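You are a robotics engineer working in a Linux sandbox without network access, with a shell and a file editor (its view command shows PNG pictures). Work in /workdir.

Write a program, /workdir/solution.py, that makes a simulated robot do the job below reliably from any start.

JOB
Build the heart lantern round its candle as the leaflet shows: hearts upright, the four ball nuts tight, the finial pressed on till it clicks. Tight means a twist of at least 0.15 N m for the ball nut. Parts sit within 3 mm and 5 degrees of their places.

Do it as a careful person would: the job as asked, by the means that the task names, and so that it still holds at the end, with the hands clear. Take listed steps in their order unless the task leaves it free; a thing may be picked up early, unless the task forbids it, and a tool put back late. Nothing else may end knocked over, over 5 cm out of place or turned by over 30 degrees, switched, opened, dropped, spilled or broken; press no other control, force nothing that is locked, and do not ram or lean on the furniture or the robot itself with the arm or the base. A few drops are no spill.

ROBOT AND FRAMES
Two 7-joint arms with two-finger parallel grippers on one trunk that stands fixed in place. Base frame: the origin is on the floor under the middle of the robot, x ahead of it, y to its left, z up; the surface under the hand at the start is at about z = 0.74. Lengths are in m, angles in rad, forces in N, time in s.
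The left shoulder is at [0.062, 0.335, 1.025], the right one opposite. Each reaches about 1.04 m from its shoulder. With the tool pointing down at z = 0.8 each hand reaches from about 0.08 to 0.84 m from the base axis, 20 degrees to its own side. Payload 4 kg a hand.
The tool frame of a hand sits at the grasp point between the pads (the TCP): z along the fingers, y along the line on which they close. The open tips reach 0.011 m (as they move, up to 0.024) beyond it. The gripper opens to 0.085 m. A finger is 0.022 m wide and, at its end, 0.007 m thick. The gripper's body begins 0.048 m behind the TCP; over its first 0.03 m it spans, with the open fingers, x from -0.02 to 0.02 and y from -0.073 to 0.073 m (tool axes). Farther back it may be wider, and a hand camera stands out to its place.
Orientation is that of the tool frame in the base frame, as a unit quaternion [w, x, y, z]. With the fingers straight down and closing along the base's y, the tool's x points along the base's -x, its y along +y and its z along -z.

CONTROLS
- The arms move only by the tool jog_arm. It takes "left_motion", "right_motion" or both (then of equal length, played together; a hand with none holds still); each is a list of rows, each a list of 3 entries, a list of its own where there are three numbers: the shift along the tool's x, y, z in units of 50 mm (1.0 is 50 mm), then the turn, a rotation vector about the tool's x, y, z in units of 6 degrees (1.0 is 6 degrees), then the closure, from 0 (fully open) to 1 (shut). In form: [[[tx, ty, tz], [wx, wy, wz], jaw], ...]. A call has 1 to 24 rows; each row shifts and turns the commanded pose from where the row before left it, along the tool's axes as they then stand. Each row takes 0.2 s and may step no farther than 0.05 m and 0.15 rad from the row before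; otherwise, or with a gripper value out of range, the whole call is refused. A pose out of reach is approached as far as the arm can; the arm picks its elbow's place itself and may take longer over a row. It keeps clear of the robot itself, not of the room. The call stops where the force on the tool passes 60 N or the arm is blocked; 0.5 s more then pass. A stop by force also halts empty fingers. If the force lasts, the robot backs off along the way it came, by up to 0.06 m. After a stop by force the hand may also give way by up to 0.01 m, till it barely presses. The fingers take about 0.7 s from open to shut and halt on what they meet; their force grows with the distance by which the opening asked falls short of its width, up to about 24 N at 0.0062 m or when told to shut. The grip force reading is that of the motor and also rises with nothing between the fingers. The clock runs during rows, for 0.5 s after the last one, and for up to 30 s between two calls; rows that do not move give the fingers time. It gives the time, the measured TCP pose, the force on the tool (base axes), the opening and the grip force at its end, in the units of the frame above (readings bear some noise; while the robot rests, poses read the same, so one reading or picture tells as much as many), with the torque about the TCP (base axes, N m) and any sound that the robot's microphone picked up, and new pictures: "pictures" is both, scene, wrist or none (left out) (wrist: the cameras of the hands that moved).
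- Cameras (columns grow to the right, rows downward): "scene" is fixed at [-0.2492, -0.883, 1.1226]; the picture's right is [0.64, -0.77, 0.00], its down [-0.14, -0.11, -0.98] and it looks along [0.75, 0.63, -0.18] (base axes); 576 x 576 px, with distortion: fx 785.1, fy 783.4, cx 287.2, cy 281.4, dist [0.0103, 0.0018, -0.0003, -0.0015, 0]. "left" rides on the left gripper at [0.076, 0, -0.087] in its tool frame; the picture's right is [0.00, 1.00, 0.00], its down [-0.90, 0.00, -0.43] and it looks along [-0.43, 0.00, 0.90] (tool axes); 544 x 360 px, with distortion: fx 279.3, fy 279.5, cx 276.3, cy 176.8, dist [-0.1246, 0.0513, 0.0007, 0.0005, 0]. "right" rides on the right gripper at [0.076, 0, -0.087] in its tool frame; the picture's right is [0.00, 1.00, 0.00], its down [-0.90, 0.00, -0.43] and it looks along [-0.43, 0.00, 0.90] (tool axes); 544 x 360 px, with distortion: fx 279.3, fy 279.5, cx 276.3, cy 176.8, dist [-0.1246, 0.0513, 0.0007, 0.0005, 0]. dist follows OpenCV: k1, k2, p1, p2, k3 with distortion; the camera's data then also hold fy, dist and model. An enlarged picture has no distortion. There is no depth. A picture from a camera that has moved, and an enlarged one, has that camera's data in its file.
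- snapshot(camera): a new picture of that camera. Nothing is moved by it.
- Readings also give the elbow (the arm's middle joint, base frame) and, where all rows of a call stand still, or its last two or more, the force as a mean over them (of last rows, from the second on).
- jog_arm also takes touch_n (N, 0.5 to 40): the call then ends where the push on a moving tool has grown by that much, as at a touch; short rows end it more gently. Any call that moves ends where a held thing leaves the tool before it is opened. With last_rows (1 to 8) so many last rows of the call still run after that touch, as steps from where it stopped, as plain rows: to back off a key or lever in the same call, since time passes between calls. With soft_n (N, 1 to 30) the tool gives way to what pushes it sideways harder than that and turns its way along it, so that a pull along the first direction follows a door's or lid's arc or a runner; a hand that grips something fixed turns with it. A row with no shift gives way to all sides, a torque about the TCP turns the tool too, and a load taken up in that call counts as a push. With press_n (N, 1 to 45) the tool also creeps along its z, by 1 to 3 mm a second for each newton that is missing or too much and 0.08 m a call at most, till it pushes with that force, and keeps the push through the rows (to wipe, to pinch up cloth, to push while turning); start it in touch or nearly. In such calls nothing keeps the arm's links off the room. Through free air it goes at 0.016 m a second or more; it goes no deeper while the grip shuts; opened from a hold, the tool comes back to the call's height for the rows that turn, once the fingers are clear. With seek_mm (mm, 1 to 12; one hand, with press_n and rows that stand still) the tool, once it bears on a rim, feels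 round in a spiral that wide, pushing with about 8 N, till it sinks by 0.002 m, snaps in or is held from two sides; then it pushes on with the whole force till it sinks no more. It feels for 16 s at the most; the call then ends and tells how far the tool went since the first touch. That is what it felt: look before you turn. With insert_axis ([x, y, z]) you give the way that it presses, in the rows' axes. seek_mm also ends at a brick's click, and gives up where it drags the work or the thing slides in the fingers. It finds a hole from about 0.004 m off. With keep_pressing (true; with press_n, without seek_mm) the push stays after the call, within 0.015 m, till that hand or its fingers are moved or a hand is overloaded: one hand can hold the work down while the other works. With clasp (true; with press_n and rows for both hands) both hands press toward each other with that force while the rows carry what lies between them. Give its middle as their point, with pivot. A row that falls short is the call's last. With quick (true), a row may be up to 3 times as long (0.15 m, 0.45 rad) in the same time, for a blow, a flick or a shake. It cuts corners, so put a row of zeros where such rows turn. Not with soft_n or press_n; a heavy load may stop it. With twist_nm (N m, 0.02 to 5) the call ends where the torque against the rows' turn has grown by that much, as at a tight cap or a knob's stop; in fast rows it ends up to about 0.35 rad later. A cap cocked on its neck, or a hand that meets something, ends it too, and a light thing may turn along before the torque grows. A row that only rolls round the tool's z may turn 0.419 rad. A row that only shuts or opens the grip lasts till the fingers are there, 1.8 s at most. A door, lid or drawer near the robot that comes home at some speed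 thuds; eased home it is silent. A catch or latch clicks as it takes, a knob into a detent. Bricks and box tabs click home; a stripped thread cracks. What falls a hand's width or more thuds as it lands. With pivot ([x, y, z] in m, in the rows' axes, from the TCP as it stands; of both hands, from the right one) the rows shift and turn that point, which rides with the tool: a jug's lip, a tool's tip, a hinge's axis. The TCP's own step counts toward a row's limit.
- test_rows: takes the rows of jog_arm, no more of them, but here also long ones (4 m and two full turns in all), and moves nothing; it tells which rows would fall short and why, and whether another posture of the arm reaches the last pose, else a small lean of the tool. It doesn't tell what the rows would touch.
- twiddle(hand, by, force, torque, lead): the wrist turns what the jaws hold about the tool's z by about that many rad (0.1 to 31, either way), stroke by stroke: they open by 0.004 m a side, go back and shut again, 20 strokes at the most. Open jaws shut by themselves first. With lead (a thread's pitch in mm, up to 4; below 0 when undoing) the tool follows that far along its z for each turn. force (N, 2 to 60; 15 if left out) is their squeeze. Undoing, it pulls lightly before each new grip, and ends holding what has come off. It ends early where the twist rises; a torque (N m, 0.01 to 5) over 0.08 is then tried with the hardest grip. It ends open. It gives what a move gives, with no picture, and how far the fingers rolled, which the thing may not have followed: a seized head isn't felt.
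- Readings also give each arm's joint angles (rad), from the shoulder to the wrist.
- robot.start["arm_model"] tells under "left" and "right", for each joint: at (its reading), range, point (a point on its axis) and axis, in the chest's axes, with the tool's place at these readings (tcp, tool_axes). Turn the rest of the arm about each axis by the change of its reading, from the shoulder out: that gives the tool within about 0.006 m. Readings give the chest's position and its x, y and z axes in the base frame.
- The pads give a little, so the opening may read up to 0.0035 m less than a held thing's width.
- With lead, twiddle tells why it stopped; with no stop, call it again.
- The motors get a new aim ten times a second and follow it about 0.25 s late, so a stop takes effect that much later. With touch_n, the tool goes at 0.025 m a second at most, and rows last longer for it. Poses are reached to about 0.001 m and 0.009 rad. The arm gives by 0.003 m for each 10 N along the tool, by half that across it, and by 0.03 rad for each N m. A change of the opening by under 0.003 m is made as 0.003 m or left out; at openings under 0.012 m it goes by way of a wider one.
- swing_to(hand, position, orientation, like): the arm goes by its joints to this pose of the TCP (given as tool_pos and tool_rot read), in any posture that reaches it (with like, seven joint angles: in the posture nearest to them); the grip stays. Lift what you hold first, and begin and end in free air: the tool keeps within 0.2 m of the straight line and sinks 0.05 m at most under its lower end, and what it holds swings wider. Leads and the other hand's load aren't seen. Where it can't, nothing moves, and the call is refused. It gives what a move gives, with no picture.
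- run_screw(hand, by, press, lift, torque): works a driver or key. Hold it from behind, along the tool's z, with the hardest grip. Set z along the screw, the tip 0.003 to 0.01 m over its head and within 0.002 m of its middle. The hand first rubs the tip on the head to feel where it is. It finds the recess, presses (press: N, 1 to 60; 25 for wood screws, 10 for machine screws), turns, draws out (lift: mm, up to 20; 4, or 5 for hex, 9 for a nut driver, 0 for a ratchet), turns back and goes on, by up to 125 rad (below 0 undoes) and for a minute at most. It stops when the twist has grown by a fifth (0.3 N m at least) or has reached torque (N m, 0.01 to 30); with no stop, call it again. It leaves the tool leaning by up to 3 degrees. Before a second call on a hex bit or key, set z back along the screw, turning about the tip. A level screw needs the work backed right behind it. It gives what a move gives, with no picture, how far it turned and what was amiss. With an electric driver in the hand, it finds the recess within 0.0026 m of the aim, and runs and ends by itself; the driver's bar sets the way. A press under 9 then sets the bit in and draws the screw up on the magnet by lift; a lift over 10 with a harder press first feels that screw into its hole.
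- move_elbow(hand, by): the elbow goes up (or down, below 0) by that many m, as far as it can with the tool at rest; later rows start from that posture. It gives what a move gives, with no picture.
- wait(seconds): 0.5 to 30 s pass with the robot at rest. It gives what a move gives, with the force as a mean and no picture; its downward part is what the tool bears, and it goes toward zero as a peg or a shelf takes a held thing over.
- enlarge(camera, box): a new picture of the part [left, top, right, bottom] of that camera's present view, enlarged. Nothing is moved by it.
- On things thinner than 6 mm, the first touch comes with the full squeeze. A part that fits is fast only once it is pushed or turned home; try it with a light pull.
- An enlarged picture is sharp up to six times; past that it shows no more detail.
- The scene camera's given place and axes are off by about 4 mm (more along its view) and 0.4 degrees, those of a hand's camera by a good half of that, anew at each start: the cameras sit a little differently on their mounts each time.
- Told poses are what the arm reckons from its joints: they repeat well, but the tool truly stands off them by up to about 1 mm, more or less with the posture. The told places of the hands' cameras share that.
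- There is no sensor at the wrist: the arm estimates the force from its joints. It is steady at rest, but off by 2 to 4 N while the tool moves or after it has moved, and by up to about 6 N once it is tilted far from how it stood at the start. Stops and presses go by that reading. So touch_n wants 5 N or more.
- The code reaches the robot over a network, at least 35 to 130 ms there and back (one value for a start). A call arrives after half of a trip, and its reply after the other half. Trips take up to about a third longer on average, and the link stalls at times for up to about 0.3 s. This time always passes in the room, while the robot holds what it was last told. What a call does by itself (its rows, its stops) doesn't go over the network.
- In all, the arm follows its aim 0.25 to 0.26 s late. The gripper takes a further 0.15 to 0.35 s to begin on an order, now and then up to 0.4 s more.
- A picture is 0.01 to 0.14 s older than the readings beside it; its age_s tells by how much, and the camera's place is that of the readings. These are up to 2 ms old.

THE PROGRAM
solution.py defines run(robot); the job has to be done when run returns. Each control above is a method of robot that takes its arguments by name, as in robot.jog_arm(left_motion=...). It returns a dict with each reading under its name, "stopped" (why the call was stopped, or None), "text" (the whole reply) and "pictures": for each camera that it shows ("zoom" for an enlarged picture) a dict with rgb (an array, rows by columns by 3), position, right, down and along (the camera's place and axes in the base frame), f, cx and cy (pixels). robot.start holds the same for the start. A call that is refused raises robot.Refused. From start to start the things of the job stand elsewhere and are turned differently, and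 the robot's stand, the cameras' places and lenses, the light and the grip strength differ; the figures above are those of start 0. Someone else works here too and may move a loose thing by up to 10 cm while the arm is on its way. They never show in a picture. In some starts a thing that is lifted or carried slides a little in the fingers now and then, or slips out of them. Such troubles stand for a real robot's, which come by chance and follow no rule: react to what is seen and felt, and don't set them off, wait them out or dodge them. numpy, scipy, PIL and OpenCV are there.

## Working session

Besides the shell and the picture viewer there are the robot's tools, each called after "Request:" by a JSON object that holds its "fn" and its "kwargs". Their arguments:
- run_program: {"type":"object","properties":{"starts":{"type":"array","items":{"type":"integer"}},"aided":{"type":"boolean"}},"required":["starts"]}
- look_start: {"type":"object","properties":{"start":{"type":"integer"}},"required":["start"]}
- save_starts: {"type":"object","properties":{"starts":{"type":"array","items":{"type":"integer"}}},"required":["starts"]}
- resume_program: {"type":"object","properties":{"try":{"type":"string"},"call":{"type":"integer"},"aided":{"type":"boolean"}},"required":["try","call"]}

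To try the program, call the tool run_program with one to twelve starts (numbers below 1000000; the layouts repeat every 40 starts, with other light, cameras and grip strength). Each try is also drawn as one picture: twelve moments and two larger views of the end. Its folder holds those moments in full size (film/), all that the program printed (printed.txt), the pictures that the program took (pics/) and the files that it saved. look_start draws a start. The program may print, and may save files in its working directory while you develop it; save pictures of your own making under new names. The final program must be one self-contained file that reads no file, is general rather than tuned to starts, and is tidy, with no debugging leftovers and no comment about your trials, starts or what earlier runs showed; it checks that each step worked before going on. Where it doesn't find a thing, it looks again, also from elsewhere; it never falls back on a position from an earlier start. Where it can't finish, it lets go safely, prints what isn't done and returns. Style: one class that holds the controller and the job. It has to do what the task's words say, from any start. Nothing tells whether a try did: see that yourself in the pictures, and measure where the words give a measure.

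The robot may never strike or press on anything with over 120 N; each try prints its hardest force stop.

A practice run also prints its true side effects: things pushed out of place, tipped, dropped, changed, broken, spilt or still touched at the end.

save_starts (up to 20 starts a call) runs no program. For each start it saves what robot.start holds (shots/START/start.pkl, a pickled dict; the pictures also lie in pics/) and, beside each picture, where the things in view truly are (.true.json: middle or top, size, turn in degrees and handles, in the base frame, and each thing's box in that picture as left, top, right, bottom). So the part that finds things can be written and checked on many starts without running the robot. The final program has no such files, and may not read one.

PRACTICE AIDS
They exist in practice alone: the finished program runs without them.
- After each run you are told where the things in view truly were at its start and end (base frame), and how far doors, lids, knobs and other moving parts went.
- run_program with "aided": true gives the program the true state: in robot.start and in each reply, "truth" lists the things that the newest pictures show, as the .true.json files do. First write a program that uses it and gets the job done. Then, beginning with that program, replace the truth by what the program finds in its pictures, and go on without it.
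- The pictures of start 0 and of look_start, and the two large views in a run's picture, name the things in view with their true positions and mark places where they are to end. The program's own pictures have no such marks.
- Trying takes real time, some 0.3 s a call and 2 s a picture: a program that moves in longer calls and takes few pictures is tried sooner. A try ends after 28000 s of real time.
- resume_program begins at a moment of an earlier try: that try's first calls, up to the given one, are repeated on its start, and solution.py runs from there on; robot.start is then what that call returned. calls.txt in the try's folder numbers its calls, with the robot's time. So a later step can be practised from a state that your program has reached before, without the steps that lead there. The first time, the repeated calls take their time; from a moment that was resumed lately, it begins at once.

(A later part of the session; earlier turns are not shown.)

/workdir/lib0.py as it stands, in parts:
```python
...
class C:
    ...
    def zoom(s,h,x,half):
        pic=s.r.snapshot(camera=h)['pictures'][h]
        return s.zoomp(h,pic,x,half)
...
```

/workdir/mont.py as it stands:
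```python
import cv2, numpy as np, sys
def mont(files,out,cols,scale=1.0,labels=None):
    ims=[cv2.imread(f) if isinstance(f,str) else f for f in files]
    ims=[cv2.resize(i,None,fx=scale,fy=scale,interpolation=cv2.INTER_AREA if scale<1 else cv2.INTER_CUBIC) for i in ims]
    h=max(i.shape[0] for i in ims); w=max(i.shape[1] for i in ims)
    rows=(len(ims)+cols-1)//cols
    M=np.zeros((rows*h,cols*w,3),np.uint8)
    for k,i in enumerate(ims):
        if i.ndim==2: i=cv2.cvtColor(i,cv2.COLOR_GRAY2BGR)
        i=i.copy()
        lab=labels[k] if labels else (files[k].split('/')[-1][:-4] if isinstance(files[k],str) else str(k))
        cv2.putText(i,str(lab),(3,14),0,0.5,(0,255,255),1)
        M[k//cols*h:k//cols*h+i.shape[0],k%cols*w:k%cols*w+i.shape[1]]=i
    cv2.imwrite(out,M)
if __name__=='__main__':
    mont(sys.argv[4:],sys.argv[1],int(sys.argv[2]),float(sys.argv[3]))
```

Request:
{"fn": "run_program", "kwargs": {"starts": [0]}}

```text
start 0: the program ran to its end; ended at 45 s after 52 calls; force stops 0; side effects: none; picture: runs/004_start0/film.png
truly, at the start (base frame, m): lantern base middle [0.653, -0.019, 0.749], turned 92.0 degrees; corner post middle [0.776, 0.36, 0.821], turned -103.0 degrees; red heart panel middle [0.773, -0.226, 0.807], turned -86.0 degrees; corner post middle [0.763, 0.303, 0.821], turned -103.0 degrees; pink heart panel middle [0.781, -0.354, 0.807], turned -86.0 degrees; corner post middle [0.749, 0.247, 0.821], turned -103.0 degrees; red heart panel middle [0.726, -0.357, 0.807], turned -86.0 degrees; corner post middle [0.736, 0.19, 0.821], turned -103.0 degrees; pink heart panel middle [0.718, -0.229, 0.807], turned -86.0 degrees; gold candle cup middle [0.663, 0.296, 0.769], turned -103.0 degrees;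 battery pillar candle middle [0.733, 0.108, 0.784], turned 85.0 degrees; lantern roof middle [0.59, -0.301, 0.787], turned -86.0 degrees; ball nut middle [0.668, 0.399, 0.766], turned 154.0 degrees; ball nut middle [0.533, 0.002, 0.751], turned 50.0 degrees; ball nut middle [0.654, 0.163, 0.751], turned 180.0 degrees; ball nut middle [0.8, 0.398, 0.751], turned -169.0 degrees
truly, at the end (base frame, m): lantern base middle [0.653, -0.019, 0.749], turned 92.0 degrees; corner post middle [0.776, 0.36, 0.821], turned -103.0 degrees; red heart panel middle [0.773, -0.226, 0.807], turned -86.0 degrees; corner post middle [0.763, 0.303, 0.821], turned -103.0 degrees; pink heart panel middle [0.781, -0.354, 0.807], turned -86.0 degrees; corner post middle [0.749, 0.247, 0.821], turned -103.0 degrees; red heart panel middle [0.726, -0.357, 0.807], turned -86.0 degrees; corner post middle [0.736, 0.19, 0.821], turned -103.0 degrees; pink heart panel middle [0.718, -0.229, 0.807], turned -86.0 degrees; gold candle cup middle [0.663, 0.296, 0.769], turned -103.0 degrees; battery pillar candle middle [0.733, 0.108, 0.784], turned 85.0 degrees; lantern roof middle [0.59, -0.301, 0.787], turned -86.0 degrees; ball nut middle [0.668, 0.399, 0.766], turned 154.0 degrees; ball nut middle [0.533, 0.002, 0.751], turned 50.0 degrees; ball nut middle [0.654, 0.163, 0.751], turned 180.0 degrees; ball nut middle [0.8, 0.398, 0.751], turned -169.0 degrees
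 [ 0.1  0.1 -0.2] [-0.12 -0.11  0.  ] [ 0.5505 -0.0497  0.9466] [-1.4, -1.1, -0.9] [0.16, -0.21, 0.07] 26.1
(0, 0, 20) (0, 0, 0) 1 0 -> [ 0.3  0.3 19.5] [0.   0.   0.11] [ 0.5504 -0.0495  0.9271] [-0.1, -1.4, -1.6] [0.25, -0.12, -0.03] 26.9
(0, 0, -20) (0, 0, 0) 1 0 -> [  0.2  -0.6 -19.6] [-0.   -0.   -0.11] [ 0.55   -0.05    0.9467] [-1.3, -1.5, -3.7] [0.35, -0.16, -0.19] 27.7
(0, 0, 0) (0, 0, 0) 1 0 -> [ 0.  -0.1  0.3] [0. 0. 0.] [ 0.55   -0.0501  0.9464] [-1.5, -1.6, -3.4] [0.34, -0.18, -0.2] 28.5
(0, 0, 20) (0, 0, 0) 1 0 -> [-0.4 -0.2 19.5] [ 0.12  0.11 -0.  ] [ 0.5506 -0.0504  0.9269] [-0.6, 0.3, -2.4] [-0.05, -0.15, -0.05] 29.2
(0, 0, -20) (0, 0, 0) 1 0 -> [ -0.3   0.5 -19.6] [-0.12 -0.11  0.  ] [ 0.5508 -0.0497  0.9465] [-0.8, -1.8, -1.5] [0.27, -0.06, -0.05] 30.1
(0, 0, 0) (0, 0, 0) 1 0 -> [ 0.7 -0.3 -0.3] [0. 0. 0.] [ 0.5501 -0.05    0.9468] [-0.9, -1.6, -2.7] [0.25, -0.11, -0.07] 30.8
grip 0.2 0.068 0.2 [-0.9, -1.2, -2.7]
grip 0.4 0.0513 0.1 [-0.9, -1.4, -2.7]
grip 0.6 0.034 0.1 [-0.8, -1.4, -2.8]
grip 0.7 0.0252 0.1 [-0.9, -1.4, -2.6]
grip 0.8 0.0173 0.0 [-0.7, -1.3, -2.6]
grip 0.9 0.0085 0.1 [-0.8, -1.3, -2.6]
grip 1.0 0.0 17.9 [-0.8, -1.5, -2.6]
grip 0.9 0.0082 0.1 [-1.0, -1.3, -2.6]
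grip 0.5 0.0428 0.0 [-0.8, -1.2, -2.6]
grip 0 0.0853 0.0 [-0.9, -1.3, -2.5]
{'stopped': None, 'text': 'right hand would fall short: row 1 (row 1: joint 4 at its end (1 is at the shoulder); short by 0.249 m and 0.0 rad; no clear posture reaches the last pose from here)', 'right hand would fall short': 'row 1 (row 1: joint 4 at its end (1 is at the shoulder); short by 0.249 m and 0.0 rad; no clear posture reaches the last pose from here)', 'pictures': {}}
t: 44.5
left_tool_pos: [0.531, 0.3771, 1.0538]
left_tool_rot: [0.001, 0.001, 1.0, 0.001]
left_contact_force: [-0.3, -0.3, 1.1]
left_mean force: [-0.33, -0.28, 1.09]
left_wrist_torque: [0.01, 0.07, -0.09]
left_grip_width: 0.0853
left_gripper_force: 0.0
left_joint angles: [0.454, 0.49, 0.922, 1.356, -0.386, 1.48, -2.697]
left_elbow: [0.2452, 0.2479, 1.3939]
right_tool_pos: [0.5501, -0.05, 0.9468]
right_tool_rot: [0.004, 0.007, 1.0, -0.003]
right_contact_force: [-0.8, -1.3, -2.6]
right_mean force: [-0.88, -1.35, -2.54]
right_wrist_torque: [0.21, -0.11, -0.07]
right_grip_width: 0.0853
right_gripper_force: 0.0
right_joint angles: [0.325, 0.716, -0.391, 1.19, 0.274, 1.281, 2.423]
right_elbow: [0.322, -0.248, 1.3439]
chest position: [-0.0001, 0.0001, 1.0248]
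chest axes: [[1.0, 0.0, 0.0], [0.0, 1.0, 0.0], [0.0, 0.0, 1.0]]
```

```bash
cd /workdir; D=$(ls -d runs/* | tail -1); head -48 $D/printed.txt | cut -c1-600; python3 - <<E
from mont import mont
import cv2,glob
mont([cv2.imread(f)[::-1,::-1].copy() for f in sorted(glob.glob('$D/pics/*zoom.png'))],'v/a.png',2,1.3)
E
```

```text
t1.8 right at [ 0.6883 -0.0296  1.0419] err [ 0.3  0.4 -0.6] [-0.34  0.4  -0.07] F [-1.5, -0.8, -1.9] w 0.0853 
t3.8 right at [ 0.5503 -0.05    0.9493] err [ 0.3  0.  -0.7] [ 0.46 -0.46  0.23] F [0.5, -2.6, -3.0] w 0.0853 
(0, 0, 0) (0, 0, 0) 1 0 -> [-0.5 -0.  -0.2] [-0.    0.11  0.  ] [ 0.5508 -0.05    0.9495] [0.1, -2.2, -3.5] [0.37, 0.17, -0.06] 4.5
(0, 0, 0) (0, 0, 0) 1 0 -> [-0.  -0.1 -0.1] [0. 0. 0.] [ 0.5508 -0.0501  0.9496] [0.2, -2.3, -3.3] [0.39, 0.19, -0.07] 5.4
(0, 0, 0) (0, 0, 0) 1 0 -> [0. 0. 0.] [0. 0. 0.] [ 0.5508 -0.0501  0.9496] [0.3, -2.2, -3.2] [0.38, 0.21, -0.04] 6.2
(0.3, 0, 0) (0, 0, 0) 1 0 -> [-0.   0.1  0. ] [0. 0. 0.] [ 0.5508 -0.05    0.9496] [0.4, -2.1, -3.5] [0.36, 0.2, -0.03] 7.0
(0.3, 0, 0) (0, 0, 0) 1 0 -> [0.9 0.8 0. ] [0. 0. 0.] [ 0.5499 -0.0492  0.9496] [-0.4, -2.0, -3.9] [0.42, 0.1, -0.09] 7.7
(0.3, 0, 0) (0, 0, 0) 1 0 -> [ 0.7 -0.5 -0.3] [ 0.   -0.11 -0.  ] [ 0.5492 -0.0497  0.9499] [0.0, -2.1, -3.3] [0.44, 0.07, -0.03] 8.5
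(0.3, 0, 0) (0, 0, 0) 1 0 -> [0. 0. 0.] [-0.    0.11  0.  ] [ 0.5492 -0.0497  0.9499] [0.1, -2.1, -3.3] [0.45, 0.09, -0.02] 9.3
(0.3, 0, 0) (0, 0, 0) 1 0 -> [ 0.  -0.   0.1] [0. 0. 0.] [ 0.5492 -0.0497  0.9498] [0.0, -2.2, -3.2] [0.46, 0.06, -0.02] 10.1
(-0.3, 0, 0) (0, 0, 0) 1 0 -> [0. 0. 0.] [0. 0. 0.] [ 0.5492 -0.0497  0.9498] [0.0, -2.2, -3.1] [0.44, 0.07, -0.02] 10.9
(-0.3, 0, 0) (0, 0, 0) 1 0 -> [0. 0. 0.] [0. 0. 0.] [ 0.5492 -0.0497  0.9498] [0.1, -2.2, -3.3] [0.45, 0.08, -0.02] 11.7
(-0.3, 0, 0) (0, 0, 0) 1 0 -> [0. 0. 0.] [0. 0. 0.] [ 0.5492 -0.0497  0.9498] [0.1, -2.2, -3.4] [0.45, 0.08, 0.0] 12.5
(-0.3, 0, 0) (0, 0, 0) 1 0 -> [-1.5 -0.3  0.3] [0. 0. 0.] [ 0.5507 -0.05    0.9495] [0.1, -3.4, -1.8] [0.61, 0.12, -0.08] 13.3
(-0.3, 0, 0) (0, 0, 0) 1 0 -> [-0.   0.1 -0.1] [0. 0. 0.] [ 0.5507 -0.0499  0.9496] [0.1, -3.1, -1.9] [0.57, 0.14, -0.06] 14.1
(0, 1, 0) (0, 0, 0) 1 0 -> [-0.1  1.4 -0.6] [ 0.   -0.11 -0.  ] [ 0.5508 -0.0485  0.9502] [0.5, -3.8, -0.3] [0.77, 0.12, -0.1] 14.9
(0, 1, 0) (0, 0, 0) 1 0 -> [0.7 0.7 0.8] [-0.    0.11  0.  ] [ 0.5501 -0.0478  0.9494] [0.0, -1.2, -1.5] [0.29, 0.1, -0.05] 15.7
(0, 1, 0) (0, 0, 0) 1 0 -> [-0.7  0.8 -0.1] [0. 0. 0.] [ 0.5508 -0.047   0.9495] [-1.0, -0.3, -1.4] [0.18, -0.17, -0.05] 16.5
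(0, -1, 0) (0, 0, 0) 1 0 -> [ 0.7 -0.7 -0.1] [ 0.   -0.11 -0.  ] [ 0.5501 -0.0477  0.9496] [-0.1, -0.5, -2.1] [0.28, -0.05, 0.06] 17.3
(0, -1, 0) (0, 0, 0) 1 0 -> [-0.8 -0.9 -0.1] [-0.    0.11  0.  ] [ 0.5509 -0.0486  0.9497] [-0.3, 0.0, -3.5] [0.16, -0.14, 0.03] 18.1
(0, -1, 0) (0, 0, 0) 1 0 -> [ 0.1 -1.4  0.1] [0. 0. 0.] [ 0.5508 -0.05    0.9496] [-0.7, 0.8, -1.4] [-0.02, -0.08, -0.05] 18.9
(0, 0, 1) (0, 0, 0) 1 0 -> [0.2 0.1 0.9] [0. 0. 0.] [ 0.5506 -0.0499  0.9487] [-1.1, 0.9, -1.8] [-0.03, -0.16, 0.04] 19.7
(0, 0, 1) (0, 0, 0) 1 0 -> [ 0.1 -0.   0.9] [0. 0. 0.] [ 0.5505 -0.0499  0.9478] [-1.1, -0.6, -1.9] [0.16, -0.08, 0.04] 20.5
(0, 0, 1) (0, 0, 0) 1 0 -> [ 0.  -0.   1.3] [0. 0. 0.] [ 0.5505 -0.0499  0.9465] [-0.8, -0.9, -1.2] [0.28, -0.08, 0.03] 21.3
(0, 0, 0) (0, 0, 0.3) 1 0 -> [0.  0.1 0.1] [ 0.12 -0.    0.57] [ 0.5505 -0.0498  0.9464] [-1.1, -1.2, -1.2] [0.21, -0.09, 0.07] 22.1
(0, 0, 0) (0, 0, 0.3) 1 0 -> [-0.   0.  -0.1] [0. 0. 0.] [ 0.5505 -0.0498  0.9465] [-1.0, -1.4, -1.2] [0.24, -0.08, 0.08] 22.9
(0, 0, 0) (0, 0, 0.3) 1 0 -> [0. 0. 0.] [ 0.   -0.12  0.46] [ 0.5505 -0.0498  0.9465] [-1.0, -2.0, -1.9] [0.37, -0.07, 0.06] 23.7
(0, 0, 0) (0.3, 0, 0) 1 0 -> [-0.   0.  -0.1] [0. 0. 0.] [ 0.5505 -0.0498  0.9466] [-0.9, -2.0, -1.8] [0.38, -0.06, 0.05] 24.5
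(0, 0, 0) (0.3, 0, 0) 1 0 -> [-0.1  0.   0.2] [ 0.8   0.11 -0.  ] [ 0.5506 -0.0498  0.9464] [-1.3, -1.0, -1.0] [0.17, -0.2, 0.06] 25.3
(0, 0, 0) (0.3, 0, 0) 1 0 -> [ 0.1  0.1 -0.2] [-0.12 -0.11  0.  ] [ 0.5505 -0.0497  0.9466] [-1.4, -1.1, -0.9] [0.16, -0.21, 0.07] 26.1
(0, 0, 20) (0, 0, 0) 1 0 -> [ 0.3  0.3 19.5] [0.   0.   0.11] [ 0.5504 -0.0495  0.9271] [-0.1, -1.4, -1.6] [0.25, -0.12, -0.03] 26.9
(0, 0, -20) (0, 0, 0) 1 0 -> [  0.2  -0.6 -19.6] [-0.   -0.   -0.11] [ 0.55   -0.05    0.9467] [-1.3, -1.5, -3.7] [0.35, -0.16, -0.19] 27.7
(0, 0, 0) (0, 0, 0) 1 0 -> [ 0.  -0.1  0.3] [0. 0. 0.] [ 0.55   -0.0501  0.9464] [-1.5, -1.6, -3.4] [0.34, -0.18, -0.2] 28.5
(0, 0, 20) (0, 0, 0) 1 0 -> [-0.4 -0.2 19.5] [ 0.12  0.11 -0.  ] [ 0.5506 -0.0504  0.9269] [-0.6, 0.3, -2.4] [-0.05, -0.15, -0.05] 29.2
(0, 0, -20) (0, 0, 0) 1 0 -> [ -0.3   0.5 -19.6] [-0.12 -0.11  0.  ] [ 0.5508 -0.0497  0.9465] [-0.8, -1.8, -1.5] [0.27, -0.06, -0.05] 30.1
(0, 0, 0) (0, 0, 0) 1 0 -> [ 0.7 -0.3 -0.3] [0. 0. 0.] [ 0.5501 -0.05    0.9468] [-0.9, -1.6, -2.7] [0.25, -0.11, -0.07] 30.8
grip 0.2 0.068 0.2 [-0.9, -1.2, -2.7]
grip 0.4 0.0513 0.1 [-0.9, -1.4, -2.7]
grip 0.6 0.034 0.1 [-0.8, -1.4, -2.8]
grip 0.7 0.0252 0.1 [-0.9, -1.4, -2.6]
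grip 0.8 0.0173 0.0 [-0.7, -1.3, -2.6]
grip 0.9 0.0085 0.1 [-0.8, -1.3, -2.6]
grip 1.0 0.0 17.9 [-0.8, -1.5, -2.6]
grip 0.9 0.0082 0.1 [-1.0, -1.3, -2.6]
grip 0.5 0.0428 0.0 [-0.8, -1.2, -2.6]
grip 0 0.0853 0.0 [-0.9, -1.3, -2.5]
{'stopped': None, 'text': 'right hand would fall short: row 1 (row 1: joint 4 at its end (1 is at the shoulder); short by 0.249 m and 0.0 rad; no clear posture reaches the last pose from here)', 'right hand would fall short': 'row 1 (row 1: joint 4 at its end (1 is at the shoulder); short by 0.249 m and 0.0 rad; no clear posture reaches the last pose from here)', 'pictures': {}}
t: 44.5
```

View /workdir/v/a.png

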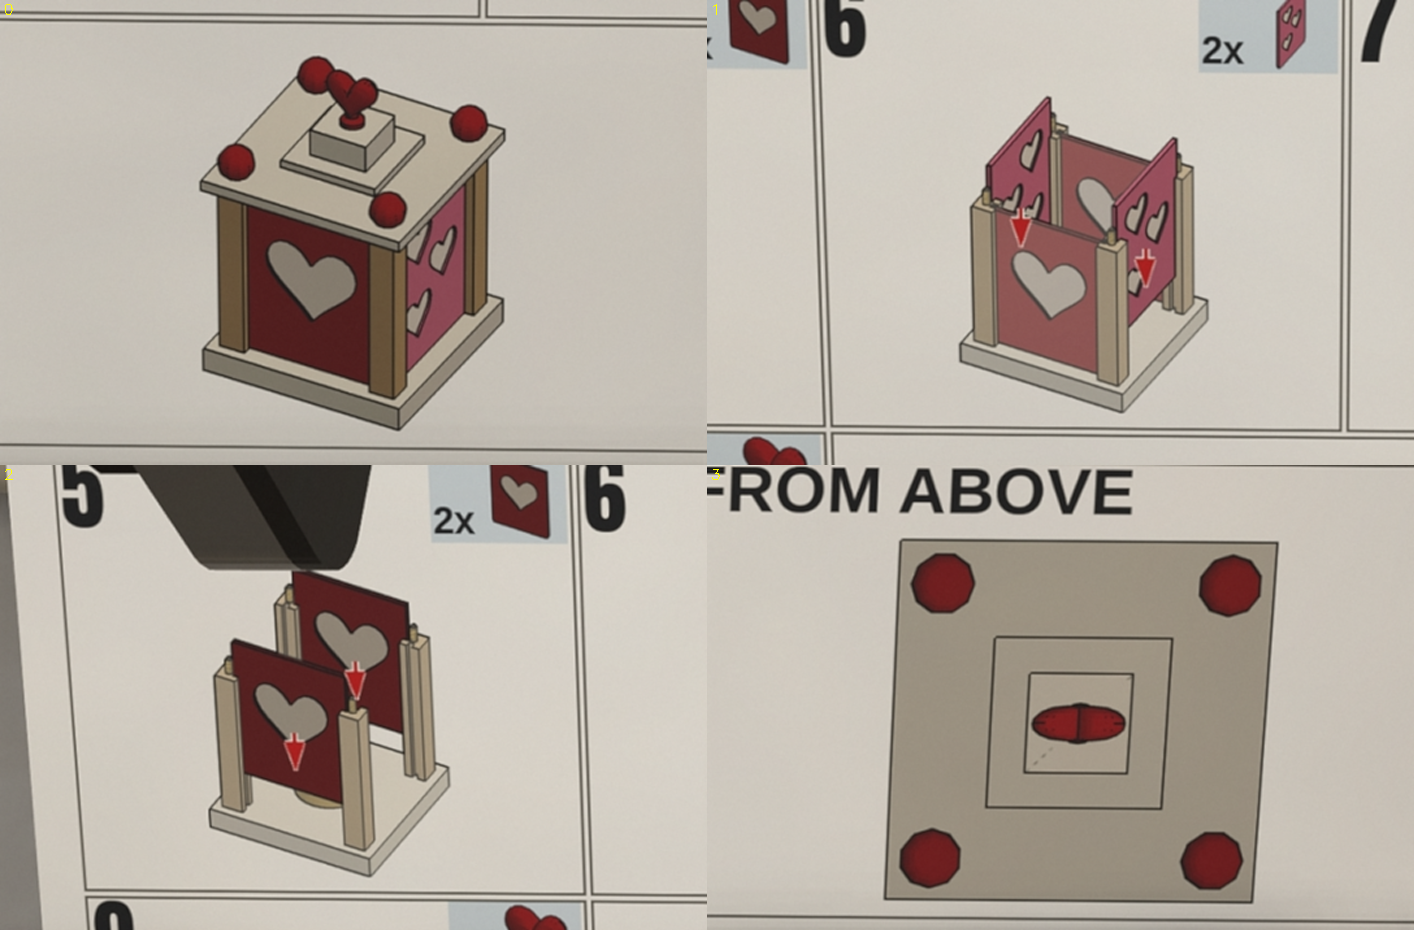

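```bash
cd /workdir
cat > core0.py <<'E'
import numpy as np, cv2, time
from scipy.spatial.transform import Rotation
from types import SimpleNamespace as NS
def turn(v): return Rotation.from_rotvec(v).as_matrix()
def rotvec(R): return Rotation.from_matrix(R).as_rotvec()
def frame(p=(0,0,0),R=None):
    T=np.eye(4); T[:3,3]=p
    if R is not None: T[:3,:3]=R
    return T
def inv(T): return frame(-T[:3,:3].T@T[:3,3],T[:3,:3].T)
def apply(T,P): return np.asarray(P)@T[:3,:3].T+T[:3,3]
def down(p,yaw=0,pitch=0): return frame(p,turn([0,0,np.radians(yaw)])@turn([0,-np.radians(pitch),0])@np.diag([-1.,1,-1]))
def camframe(pic): 
    U,_,V=np.linalg.svd(np.column_stack([pic['right'],pic['down'],pic['along']]))
    return frame(pic['position'],U@V)
class C:
    def __init__(s,robot):
        s.r=robot; s.st=dict(robot.start); s.t0=time.time()
        s.aim={h:s.pose(h) for h in('left','right')}
        s.jaw={h:float(np.clip(1-s.st[h+'_grip_width']/0.0853,0,1)) if s.st[h+'_gripper_force']<5 else 1. for h in s.aim}
        s.mount=frame([0.076,0,-0.087],np.column_stack([[0,1,0],[-.9026,0,-.4305],[-.4305,0,.9026]]))
    def up(s,r): s.st.update(r); return r
    def pose(s,h):
        q=s.st[h+'_tool_rot']; return frame(s.st[h+'_tool_pos'],Rotation.from_quat([*q[1:],q[0]]).as_matrix())
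    def rows(s,h,T,step=0.045,ang=0.14):
        A=s.aim[h]; w=rotvec(A[:3,:3].T@T[:3,:3]); d=T[:3,3]-A[:3,3]
        n=max(1,int(np.ceil(max(np.linalg.norm(d)/step,np.linalg.norm(w)/ang))))
        return [[((A[:3,:3]@turn(w*k/n)).T@d/n/0.05).tolist(),(w/n/np.radians(6)).tolist(),s.jaw[h]] for k in range(n)]
    def move(s,h,T,step=0.045,jaw=None,v=True,**k):
        if jaw is not None: s.jaw[h]=jaw
        rows=s.rows(h,T,step)
        for i in range(0,len(rows),24):
            r=s.up(s.r.jog_arm(**{h+'_motion':rows[i:i+24]},**k))
            if r['stopped']: break
        P=s.pose(h)
        s.aim[h]=P if r['stopped'] or 'press_n' in k else T
        if v: s.show(h,T,r)
        return r
    def show(s,h,T,r):
        P=s.pose(h)
        extra={k:v for k,v in r.items() if k not in('text','pictures','t','stopped','truth') and not k.startswith(('left_','right_','chest')) and 'joints allow' not in k}
        print(f"t{r['t']:.1f}",h[0],np.round(P[:3,3],4),'e',np.round((P-T)[:3,3]*1000,1),np.round(np.degrees(rotvec(P[:3,:3]@T[:3,:3].T)),2),'F',r[h+'_contact_force'],'M',r[h+'_wrist_torque'],'w',r[h+'_grip_width'],'q',np.round(r[h+'_joint angles'],2),r['stopped'] or '',extra or '')
    def shift(s,h,d,**k): return s.move(h,frame(d)@s.aim[h],**k)
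    def swing(s,h,T,like=None):
        q=Rotation.from_matrix(T[:3,:3]).as_quat()
        k={} if like is None else dict(like=list(map(float,like)))
        r=s.up(s.r.swing_to(hand=h,position=T[:3,3].tolist(),orientation=[q[3],q[0],q[1],q[2]],**k)); s.aim[h]=T; s.show(h,T,r); return r
    def grip(s,h,jaw):
        s.jaw[h]=jaw
        r=s.up(s.r.jog_arm(**{h+'_motion':[[[0,0,0],[0,0,0],jaw]]}))
        print('grip',jaw,r[h+'_grip_width'],r[h+'_gripper_force'],r[h+'_contact_force'],r[h+'_wrist_torque']); return r
    def zoom(s,h,x,half):
        if h=='scene': pic=s.scene; T=camframe(pic); f,cx,cy,W,H=pic['f'],pic['cx'],pic['cy'],576,576
        else: T=s.pose(h)@s.mount; f,cx,cy,W,H=279.3,276.3,176.8,544,360
        d=apply(inv(T),x); u=cx+f*d[0]/d[2]; v=cy+f*d[1]/d[2]; r=half*f/d[2]
        return s.r.enlarge(camera=h,box=[int(max(0,u-r)),int(max(0,v-r)),int(min(W,u+r)),int(min(H,v+r))])['pictures']['zoom']
E
cat > solution.py <<'E'
import sys; sys.path.insert(0,'/workdir')
from core0 import *
def run(robot):
    c=C(robot); c.scene=robot.start['pictures']['scene']
    B=np.array([0.653,-0.019,0.758])
    h='right'
    for z,yaws in((0.90,(0,-90,-180,-270)),(0.82,(-270,-180,-90,0))):
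        for y in yaws:
            c.move(h,down([0.64,-0.04,z],y)); robot.snapshot(camera=h); c.zoom(h,B,0.1)
    print('real',time.time()-c.t0)
    c.move(h,down([0.55,-0.1,1.0],0))
    for y,j in((0,0),(-50,0),(-50,0.7),(-140,0.7)):
        c.move(h,down([0.55,-0.1,1.0],y),jaw=j); c.grip(h,j); c.zoom('scene',[0.55,-0.1,1.08],0.13)
    c.grip(h,0)
    c.move(h,down([0.59,-0.3,0.93],-90)); c.zoom(h,[0.59,-0.301,0.79],0.09)
    c.move(h,down([0.59,-0.3,0.93],0)); c.zoom(h,[0.59,-0.301,0.79],0.09)
    c.move(h,down([0.59,-0.35,1.0],0))
    h='left'
    c.move(h,down([0.62,0.3,0.95],0))
    c.move(h,down([0.64,0.296,0.86],0));c.zoom(h,[0.663,0.296,0.78],0.04)
    c.move(h,down([0.64,0.296,0.95],0))
    c.move(h,down([0.60,0.02,0.90],0))
    for y in (0,-90,-180,-270):
        c.move(h,down([0.60,0.02,0.90],y)); robot.snapshot(camera=h); c.zoom(h,B,0.1)
    print('real',time.time()-c.t0)
E
python3 - <<'E'
import pickle,numpy as np
from core0 import *
for i in range(0,20,3):
    s=pickle.load(open(f'shots/{i}/start.pkl','rb'))
    for h in('left','right'):
        q=s[h+'_tool_rot'];T=frame(s[h+'_tool_pos'],Rotation.from_quat([*q[1:],q[0]]).as_matrix())
        M=inv(T)@camframe(s['pictures'][h]); p=s['pictures'][h]
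        print(i,h,np.round(M[:3,3],4),np.round(M[:3,2],4),p['f'],p['fy'],p['cx'],p['cy'],p['dist'])
E
```

```text
0 left [ 0.0755  0.0011 -0.0865] [-4.299e-01 -5.000e-04  9.029e-01] 279.3 279.5 276.3 176.8 [-0.1246  0.0513  0.0007  0.0005  0.    ]
0 right [ 0.0755  0.0003 -0.0868] [-4.303e-01 -8.000e-04  9.027e-01] 279.3 279.5 276.3 176.8 [-0.1246  0.0513  0.0007  0.0005  0.    ]
3 left [ 0.0761  0.0003 -0.0865] [-0.4307  0.      0.9025] 279.3 279.5 276.3 176.8 [-0.1246  0.0513  0.0007  0.0005  0.    ]
3 right [ 0.076   0.     -0.0868] [-4.317e-01  4.000e-04  9.020e-01] 279.3 279.5 276.3 176.8 [-0.1246  0.0513  0.0007  0.0005  0.    ]
6 left [ 0.076  -0.001  -0.0864] [-4.304e-01 -7.000e-04  9.026e-01] 279.3 279.5 276.3 176.8 [-0.1246  0.0513  0.0007  0.0005  0.    ]
6 right [ 0.0754 -0.0003 -0.0869] [-0.4309 -0.0014  0.9024] 279.3 279.5 276.3 176.8 [-0.1246  0.0513  0.0007  0.0005  0.    ]
9 left [ 0.0756 -0.0006 -0.0863] [-4.320e-01  7.000e-04  9.019e-01] 279.3 279.5 276.3 176.8 [-0.1246  0.0513  0.0007  0.0005  0.    ]
9 right [ 0.0757 -0.0002 -0.0866] [-4.312e-01  8.000e-04  9.022e-01] 279.3 279.5 276.3 176.8 [-0.1246  0.0513  0.0007  0.0005  0.    ]
12 left [ 0.0759  0.0011 -0.0864] [-0.4309  0.0014  0.9024] 279.3 279.5 276.3 176.8 [-0.1246  0.0513  0.0007  0.0005  0.    ]
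12 right [ 0.0757  0.     -0.087 ] [-0.4305  0.001   0.9026] 279.3 279.5 276.3 176.8 [-0.1246  0.0513  0.0007  0.0005  0.    ]
15 left [ 0.0749 -0.     -0.0866] [-4.303e-01 -5.000e-04  9.027e-01] 279.3 279.5 276.3 176.8 [-0.1246  0.0513  0.0007  0.0005  0.    ]
15 right [ 0.0757 -0.     -0.0867] [-4.311e-01 -7.000e-04  9.023e-01] 279.3 279.5 276.3 176.8 [-0.1246  0.0513  0.0007  0.0005  0.    ]
18 left [ 0.0767  0.0002 -0.0866] [-0.4299 -0.0013  0.9029] 279.3 279.5 276.3 176.8 [-0.1246  0.0513  0.0007  0.0005  0.    ]
18 right [ 0.0758 -0.0002 -0.0867] [-4.306e-01 -7.000e-04  9.025e-01] 279.3 279.5 276.3 176.8 [-0.1246  0.0513  0.0007  0.0005  0.    ]
```

Request:
{"fn": "run_program", "kwargs": {"starts": [0]}}

```text
start 0: the program ran to its end; ended at 62 s after 60 calls; force stops 0; side effects: none; picture: runs/005_start0/film.png
truly, at the start (base frame, m): lantern base middle [0.653, -0.019, 0.749], turned 92.0 degrees; corner post middle [0.776, 0.36, 0.821], turned -103.0 degrees; red heart panel middle [0.773, -0.226, 0.807], turned -86.0 degrees; corner post middle [0.763, 0.303, 0.821], turned -103.0 degrees; pink heart panel middle [0.781, -0.354, 0.807], turned -86.0 degrees; corner post middle [0.749, 0.247, 0.821], turned -103.0 degrees; red heart panel middle [0.726, -0.357, 0.807], turned -86.0 degrees; corner post middle [0.736, 0.19, 0.821], turned -103.0 degrees; pink heart panel middle [0.718, -0.229, 0.807], turned -86.0 degrees; gold candle cup middle [0.663, 0.296, 0.769], turned -103.0 degrees; battery pillar candle middle [0.733, 0.108, 0.784], turned 85.0 degrees; lantern roof middle [0.59, -0.301, 0.787], turned -86.0 degrees; ball nut middle [0.668, 0.399, 0.766], turned 154.0 degrees; ball nut middle [0.533, 0.002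, 0.751], turned 50.0 degrees; ball nut middle [0.654, 0.163, 0.751], turned 180.0 degrees; ball nut middle [0.8, 0.398, 0.751], turned -169.0 degrees
truly, at the end (base frame, m): lantern base middle [0.653, -0.019, 0.749], turned 92.0 degrees; corner post middle [0.776, 0.36, 0.821], turned -103.0 degrees; red heart panel middle [0.773, -0.226, 0.807], turned -86.0 degrees; corner post middle [0.763, 0.303, 0.821], turned -103.0 degrees; pink heart panel middle [0.781, -0.354, 0.807], turned -86.0 degrees; corner post middle [0.749, 0.247, 0.821], turned -103.0 degrees; red heart panel middle [0.726, -0.357, 0.807], turned -86.0 degrees; corner post middle [0.736, 0.19, 0.821], turned -103.0 degrees; pink heart panel middle [0.718, -0.229, 0.807], turned -86.0 degrees; gold candle cup middle [0.663, 0.296, 0.769], turned -103.0 degrees; battery pillar candle middle [0.733, 0.108, 0.784], turned 85.0 degrees; lantern roof middle [0.59, -0.301, 0.787], turned -86.0 degrees; ball nut middle [0.668, 0.399, 0.766], turned 154.0 degrees; ball nut middle [0.533, 0.002, 0.751], turned 50.0 degrees; ball nut middle [0.654, 0.163, 0.751], turned 180.0 degrees; heart finial middle [0.569, 0.105, 0.747], turned -39.0 degrees
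 1.18  0.18  1.37  1.71]  
grip 0 0.0853 0.2 [-0.5, -1.7, -1.9] [0.34, -0.31, -0.07]
t31.9 r [ 0.5501 -0.1004  1.    ] e [ 0.1 -0.4  0. ] [-0.05 -0.1   0.2 ] F [-0.6, -1.6, -1.8] M [0.34, -0.33, -0.07] w 0.0252 q [ 0.28  0.61 -0.3   1.18  0.18  1.37  1.71]  
grip 0.7 0.0252 0.1 [-0.6, -1.5, -1.9] [0.32, -0.3, -0.06]
t35.9 r [ 0.5498 -0.0999  1.0004] e [-0.2  0.1  0.4] [0.22 0.08 0.13] F [-1.0, -4.3, -1.4] M [0.77, -0.33, -0.2] w 0.0252 q [ 0.48  0.59  0.07  1.19 -0.04  1.36  0.3 ]  
grip 0.7 0.0252 0.1 [-1.2, -4.1, -1.6] [0.75, -0.34, -0.19]
grip 0 0.0853 0.0 [-1.7, -3.3, -1.8] [0.64, -0.33, -0.15]
t40.4 r [ 0.5897 -0.3     0.9297] e [-0.3  0.  -0.3] [-0.    0.16  0.32] F [-1.1, -0.4, -0.7] M [0.29, -0.03, -0.03] w 0.0853 q [-0.02  0.62 -0.13  1.37  0.08  1.16  1.46]  
t43.6 r [ 0.59   -0.3006  0.9296] e [ 0.  -0.6 -0.4] [-0.11  0.23 -0.11] F [-1.3, -0.6, -1.7] M [-0.05, -0.16, 0.02] w 0.0853 q [-0.22  0.68 -0.5   1.36  0.33  1.19  2.83]  
t44.9 r [ 0.5896 -0.3506  1.0004] e [-0.4 -0.6  0.4] [ 0.   -0.11 -0.11] F [-0.9, 0.6, -1.2] M [0.19, -0.18, -0.13] w 0.0853 q [-0.32  0.62 -0.53  1.23  0.3   1.37  2.96]  
t46.3 l [0.6196 0.3001 0.9499] e [-0.4  0.1 -0.1] [ 0.23  0.11 -0.11] F [-2.0, 0.7, -0.5] M [-0.08, -0.39, -0.06] w 0.0853 q [ 0.46  0.76  0.83  1.23 -0.54  1.37 -2.82]  
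t47.5 l [0.64   0.2963 0.8592] e [ 0.   0.3 -0.8] [ 0.    0.   -0.11] F [-0.7, 0.3, -0.5] M [-0.1, -0.27, -0.1] w 0.0853 q [ 0.43  0.9   0.77  1.27 -0.62  1.21 -2.78]  
t48.6 l [0.6396 0.296  0.95  ] e [-0.4  0.   0. ] [ 0.11 -0.23 -0.11] F [-1.0, 0.0, -0.2] M [0.02, -0.29, -0.06] w 0.0853 q [ 0.43  0.8   0.81  1.14 -0.56  1.4  -2.84]  
t51.4 l [0.5998 0.0196 0.9003] e [-0.2 -0.4  0.3] [ 0.23 -0.11 -0.34] F [-2.1, 1.0, 0.4] M [-0.14, -0.26, 0.05] w 0.0853 q [ 0.98  1.34  1.82  1.01 -1.5   1.9  -3.06]  
t52.2 l [0.6    0.0199 0.8998] e [ 0.  -0.1 -0.2] [ 0.11  0.11 -0.34] F [-1.9, 0.1, -0.9] M [-0.02, -0.22, 0.06] w 0.0853 q [ 0.98  1.34  1.82  1.01 -1.5   1.9  -3.06]  
t55.4 l [0.6003 0.0201 0.9001] e [0.3 0.1 0.1] [-0.08  0.24 -0.08] F [-0.1, 0.0, -0.8] M [-0.04, -0.14, -0.01] w 0.0853 q [ 0.98  1.21  1.52  1.01 -1.24  1.72 -1.52]  
t58.6 l [0.6    0.0204 0.9008] e [0.  0.4 0.8] [-0.11 -0.   -0.23] F [0.0, -2.6, 0.2] M [0.46, -0.15, -0.1] w 0.0853 q [ 0.97  1.14  1.38  1.02 -1.11  1.64  0.02]  
t61.8 l [0.5999 0.0203 0.9   ] e [-0.1  0.3  0. ] [-0.    0.16 -0.08] F [0.0, -0.2, -0.1] M [-0.05, -0.09, 0.0] w 0.0853 q [ 0.94  1.08  1.2   1.01 -0.96  1.56  1.54]  
real 92.0136935710907
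```

```bash
cd /workdir; D=runs/005_start0; head -14 $D/printed.txt | cut -c1-200; ls $D/pics/*.png | xargs -n1 basename | tr '\n' ' '
```

```text
t2.0 r [ 0.6402 -0.0394  0.9004] e [0.2 0.6 0.4] [0.   0.23 0.  ] F [-1.5, -0.9, -1.5] M [0.1, -0.21, -0.07] w 0.0853 q [ 0.35  0.97 -0.34  0.81  0.28  1.4   2.55]  
t5.2 r [ 0.6404 -0.04    0.8999] e [ 0.4  0.  -0.1] [-0.    0.32 -0.16] F [-1.1, -0.5, -2.0] M [0.3, -0.1, 0.04] w 0.0853 q [ 0.46  0.95 -0.01  0.82  0.01  1.38  1.1 ]  
t8.4 r [ 0.6403 -0.0407  0.9   ] e [ 0.3 -0.7  0. ] [ 0.23  0.11 -0.11] F [0.1, -0.9, -3.7] M [0.23, 0.13, -0.01] w 0.0853 q [ 0.56  0.95  0.28  0.84 -0.24  1.38 -0.35]  
t11.6 r [ 0.6401 -0.0402  0.8998] e [ 0.1 -0.2 -0.2] [ 0.08 -0.08 -0.  ] F [-1.5, -2.0, -1.6] M [0.46, -0.34, -0.02] w 0.0853 q [ 0.67  0.97  0.6   0.85 -0.49  1.42 -1.8 ]  
t12.8 r [ 0.6408 -0.0406  0.8209] e [ 0.8 -0.6  0.9] [ 0.24 -0.08  0.16] F [-1.6, 0.1, -0.2] M [0.08, -0.21, -0.03] w 0.0853 q [ 0.68  1.05  0.56  0.96 -0.51  1.25 -1.76]  
t16.0 r [ 0.6404 -0.0403  0.8203] e [ 0.4 -0.3  0.3] [-0.23 -0.   -0.  ] F [-0.9, -0.1, -2.5] M [0.23, -0.25, 0.0] w 0.0853 q [ 0.56  1.02  0.26  0.95 -0.23  1.2  -0.34]  
t19.2 r [ 0.6401 -0.0412  0.8197] e [ 0.1 -1.2 -0.3] [-0.08 -0.24 -0.08] F [-1.0, -0.7, -1.4] M [0.22, -0.21, 0.04] w 0.0853 q [ 0.42  1.01 -0.1   0.95  0.09  1.18  1.06]  
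t22.4 r [ 0.6402 -0.0405  0.8205] e [ 0.2 -0.5  0.5] [ 0.   -0.34  0.11] F [-0.4, -2.4, -2.5] M [0.36, -0.12, 0.03] w 0.0853 q [ 0.3   1.05 -0.44  0.94  0.41  1.21  2.47]  
real 33.69087767601013
t25.0 r [ 0.5508 -0.1001  0.999 ] e [ 0.8 -0.1 -1. ] [-0.23  0.    0.  ] F [-1.4, -1.9, -2.7] M [0.13, -0.26, 0.05] w 0.0853 q [ 0.18  0.65 -0.5   1.17  0.3   1.4   2.49]  
t26.6 r [ 0.5502 -0.1007  1.0001] e [ 0.2 -0.7  0.1] [-0.23  0.    0.  ] F [-1.9, -1.8, -2.6] M [0.28, -0.29, -0.02] w 0.0853 q [ 0.18  0.64 -0.5   1.18  0.3   1.4   2.49]  
grip 0 0.0853 0.0 [-1.8, -1.6, -2.4] [0.23, -0.3, -0.02]
t29.4 r [ 0.5501 -0.1004  1.    ] e [ 0.1 -0.4  0. ] [-0.05 -0.1  -0.05] F [-0.4, -1.6, -1.9] M [0.35, -0.25, -0.07] w 0.0853 q [ 0.28  0.61 -0.3   1.18  0.18  1.37  1.71]  
grip 0 0.0853 0.2 [-0.5, -1.7, -1.9] [0.34, -0.31, -0.07]
000_left.png 000_right.png 000_scene.png 002_right.png 003_zoom.png 006_right.png 007_zoom.png 009_right.png 010_zoom.png 013_right.png 014_zoom.png 016_right.png 017_zoom.png 019_right.png 020_zoom.png 023_right.png 024_zoom.png 026_right.png 027_zoom.png 032_zoom.png 036_zoom.png 039_zoom.png 043_zoom.png 046_zoom.png 049_zoom.png 053_zoom.png 058_left.png 059_zoom.png 061_left.png 062_zoom.png 065_left.png 066_zoom.png 068_left.png 069_zoom.png 
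```

```bash
cd /workdir; P=runs/005_start0/pics; python3 mont.py v/a.png 3 1.0 $P/032_zoom.png $P/036_zoom.png $P/043_zoom.png;  python3 mont.py v/b.png 3 1.0 $P/046_zoom.png $P/049_zoom.png $P/053_zoom.png $P/007_zoom.png $P/019_right.png $P/062_zoom.png
```

```text
(no output)
```

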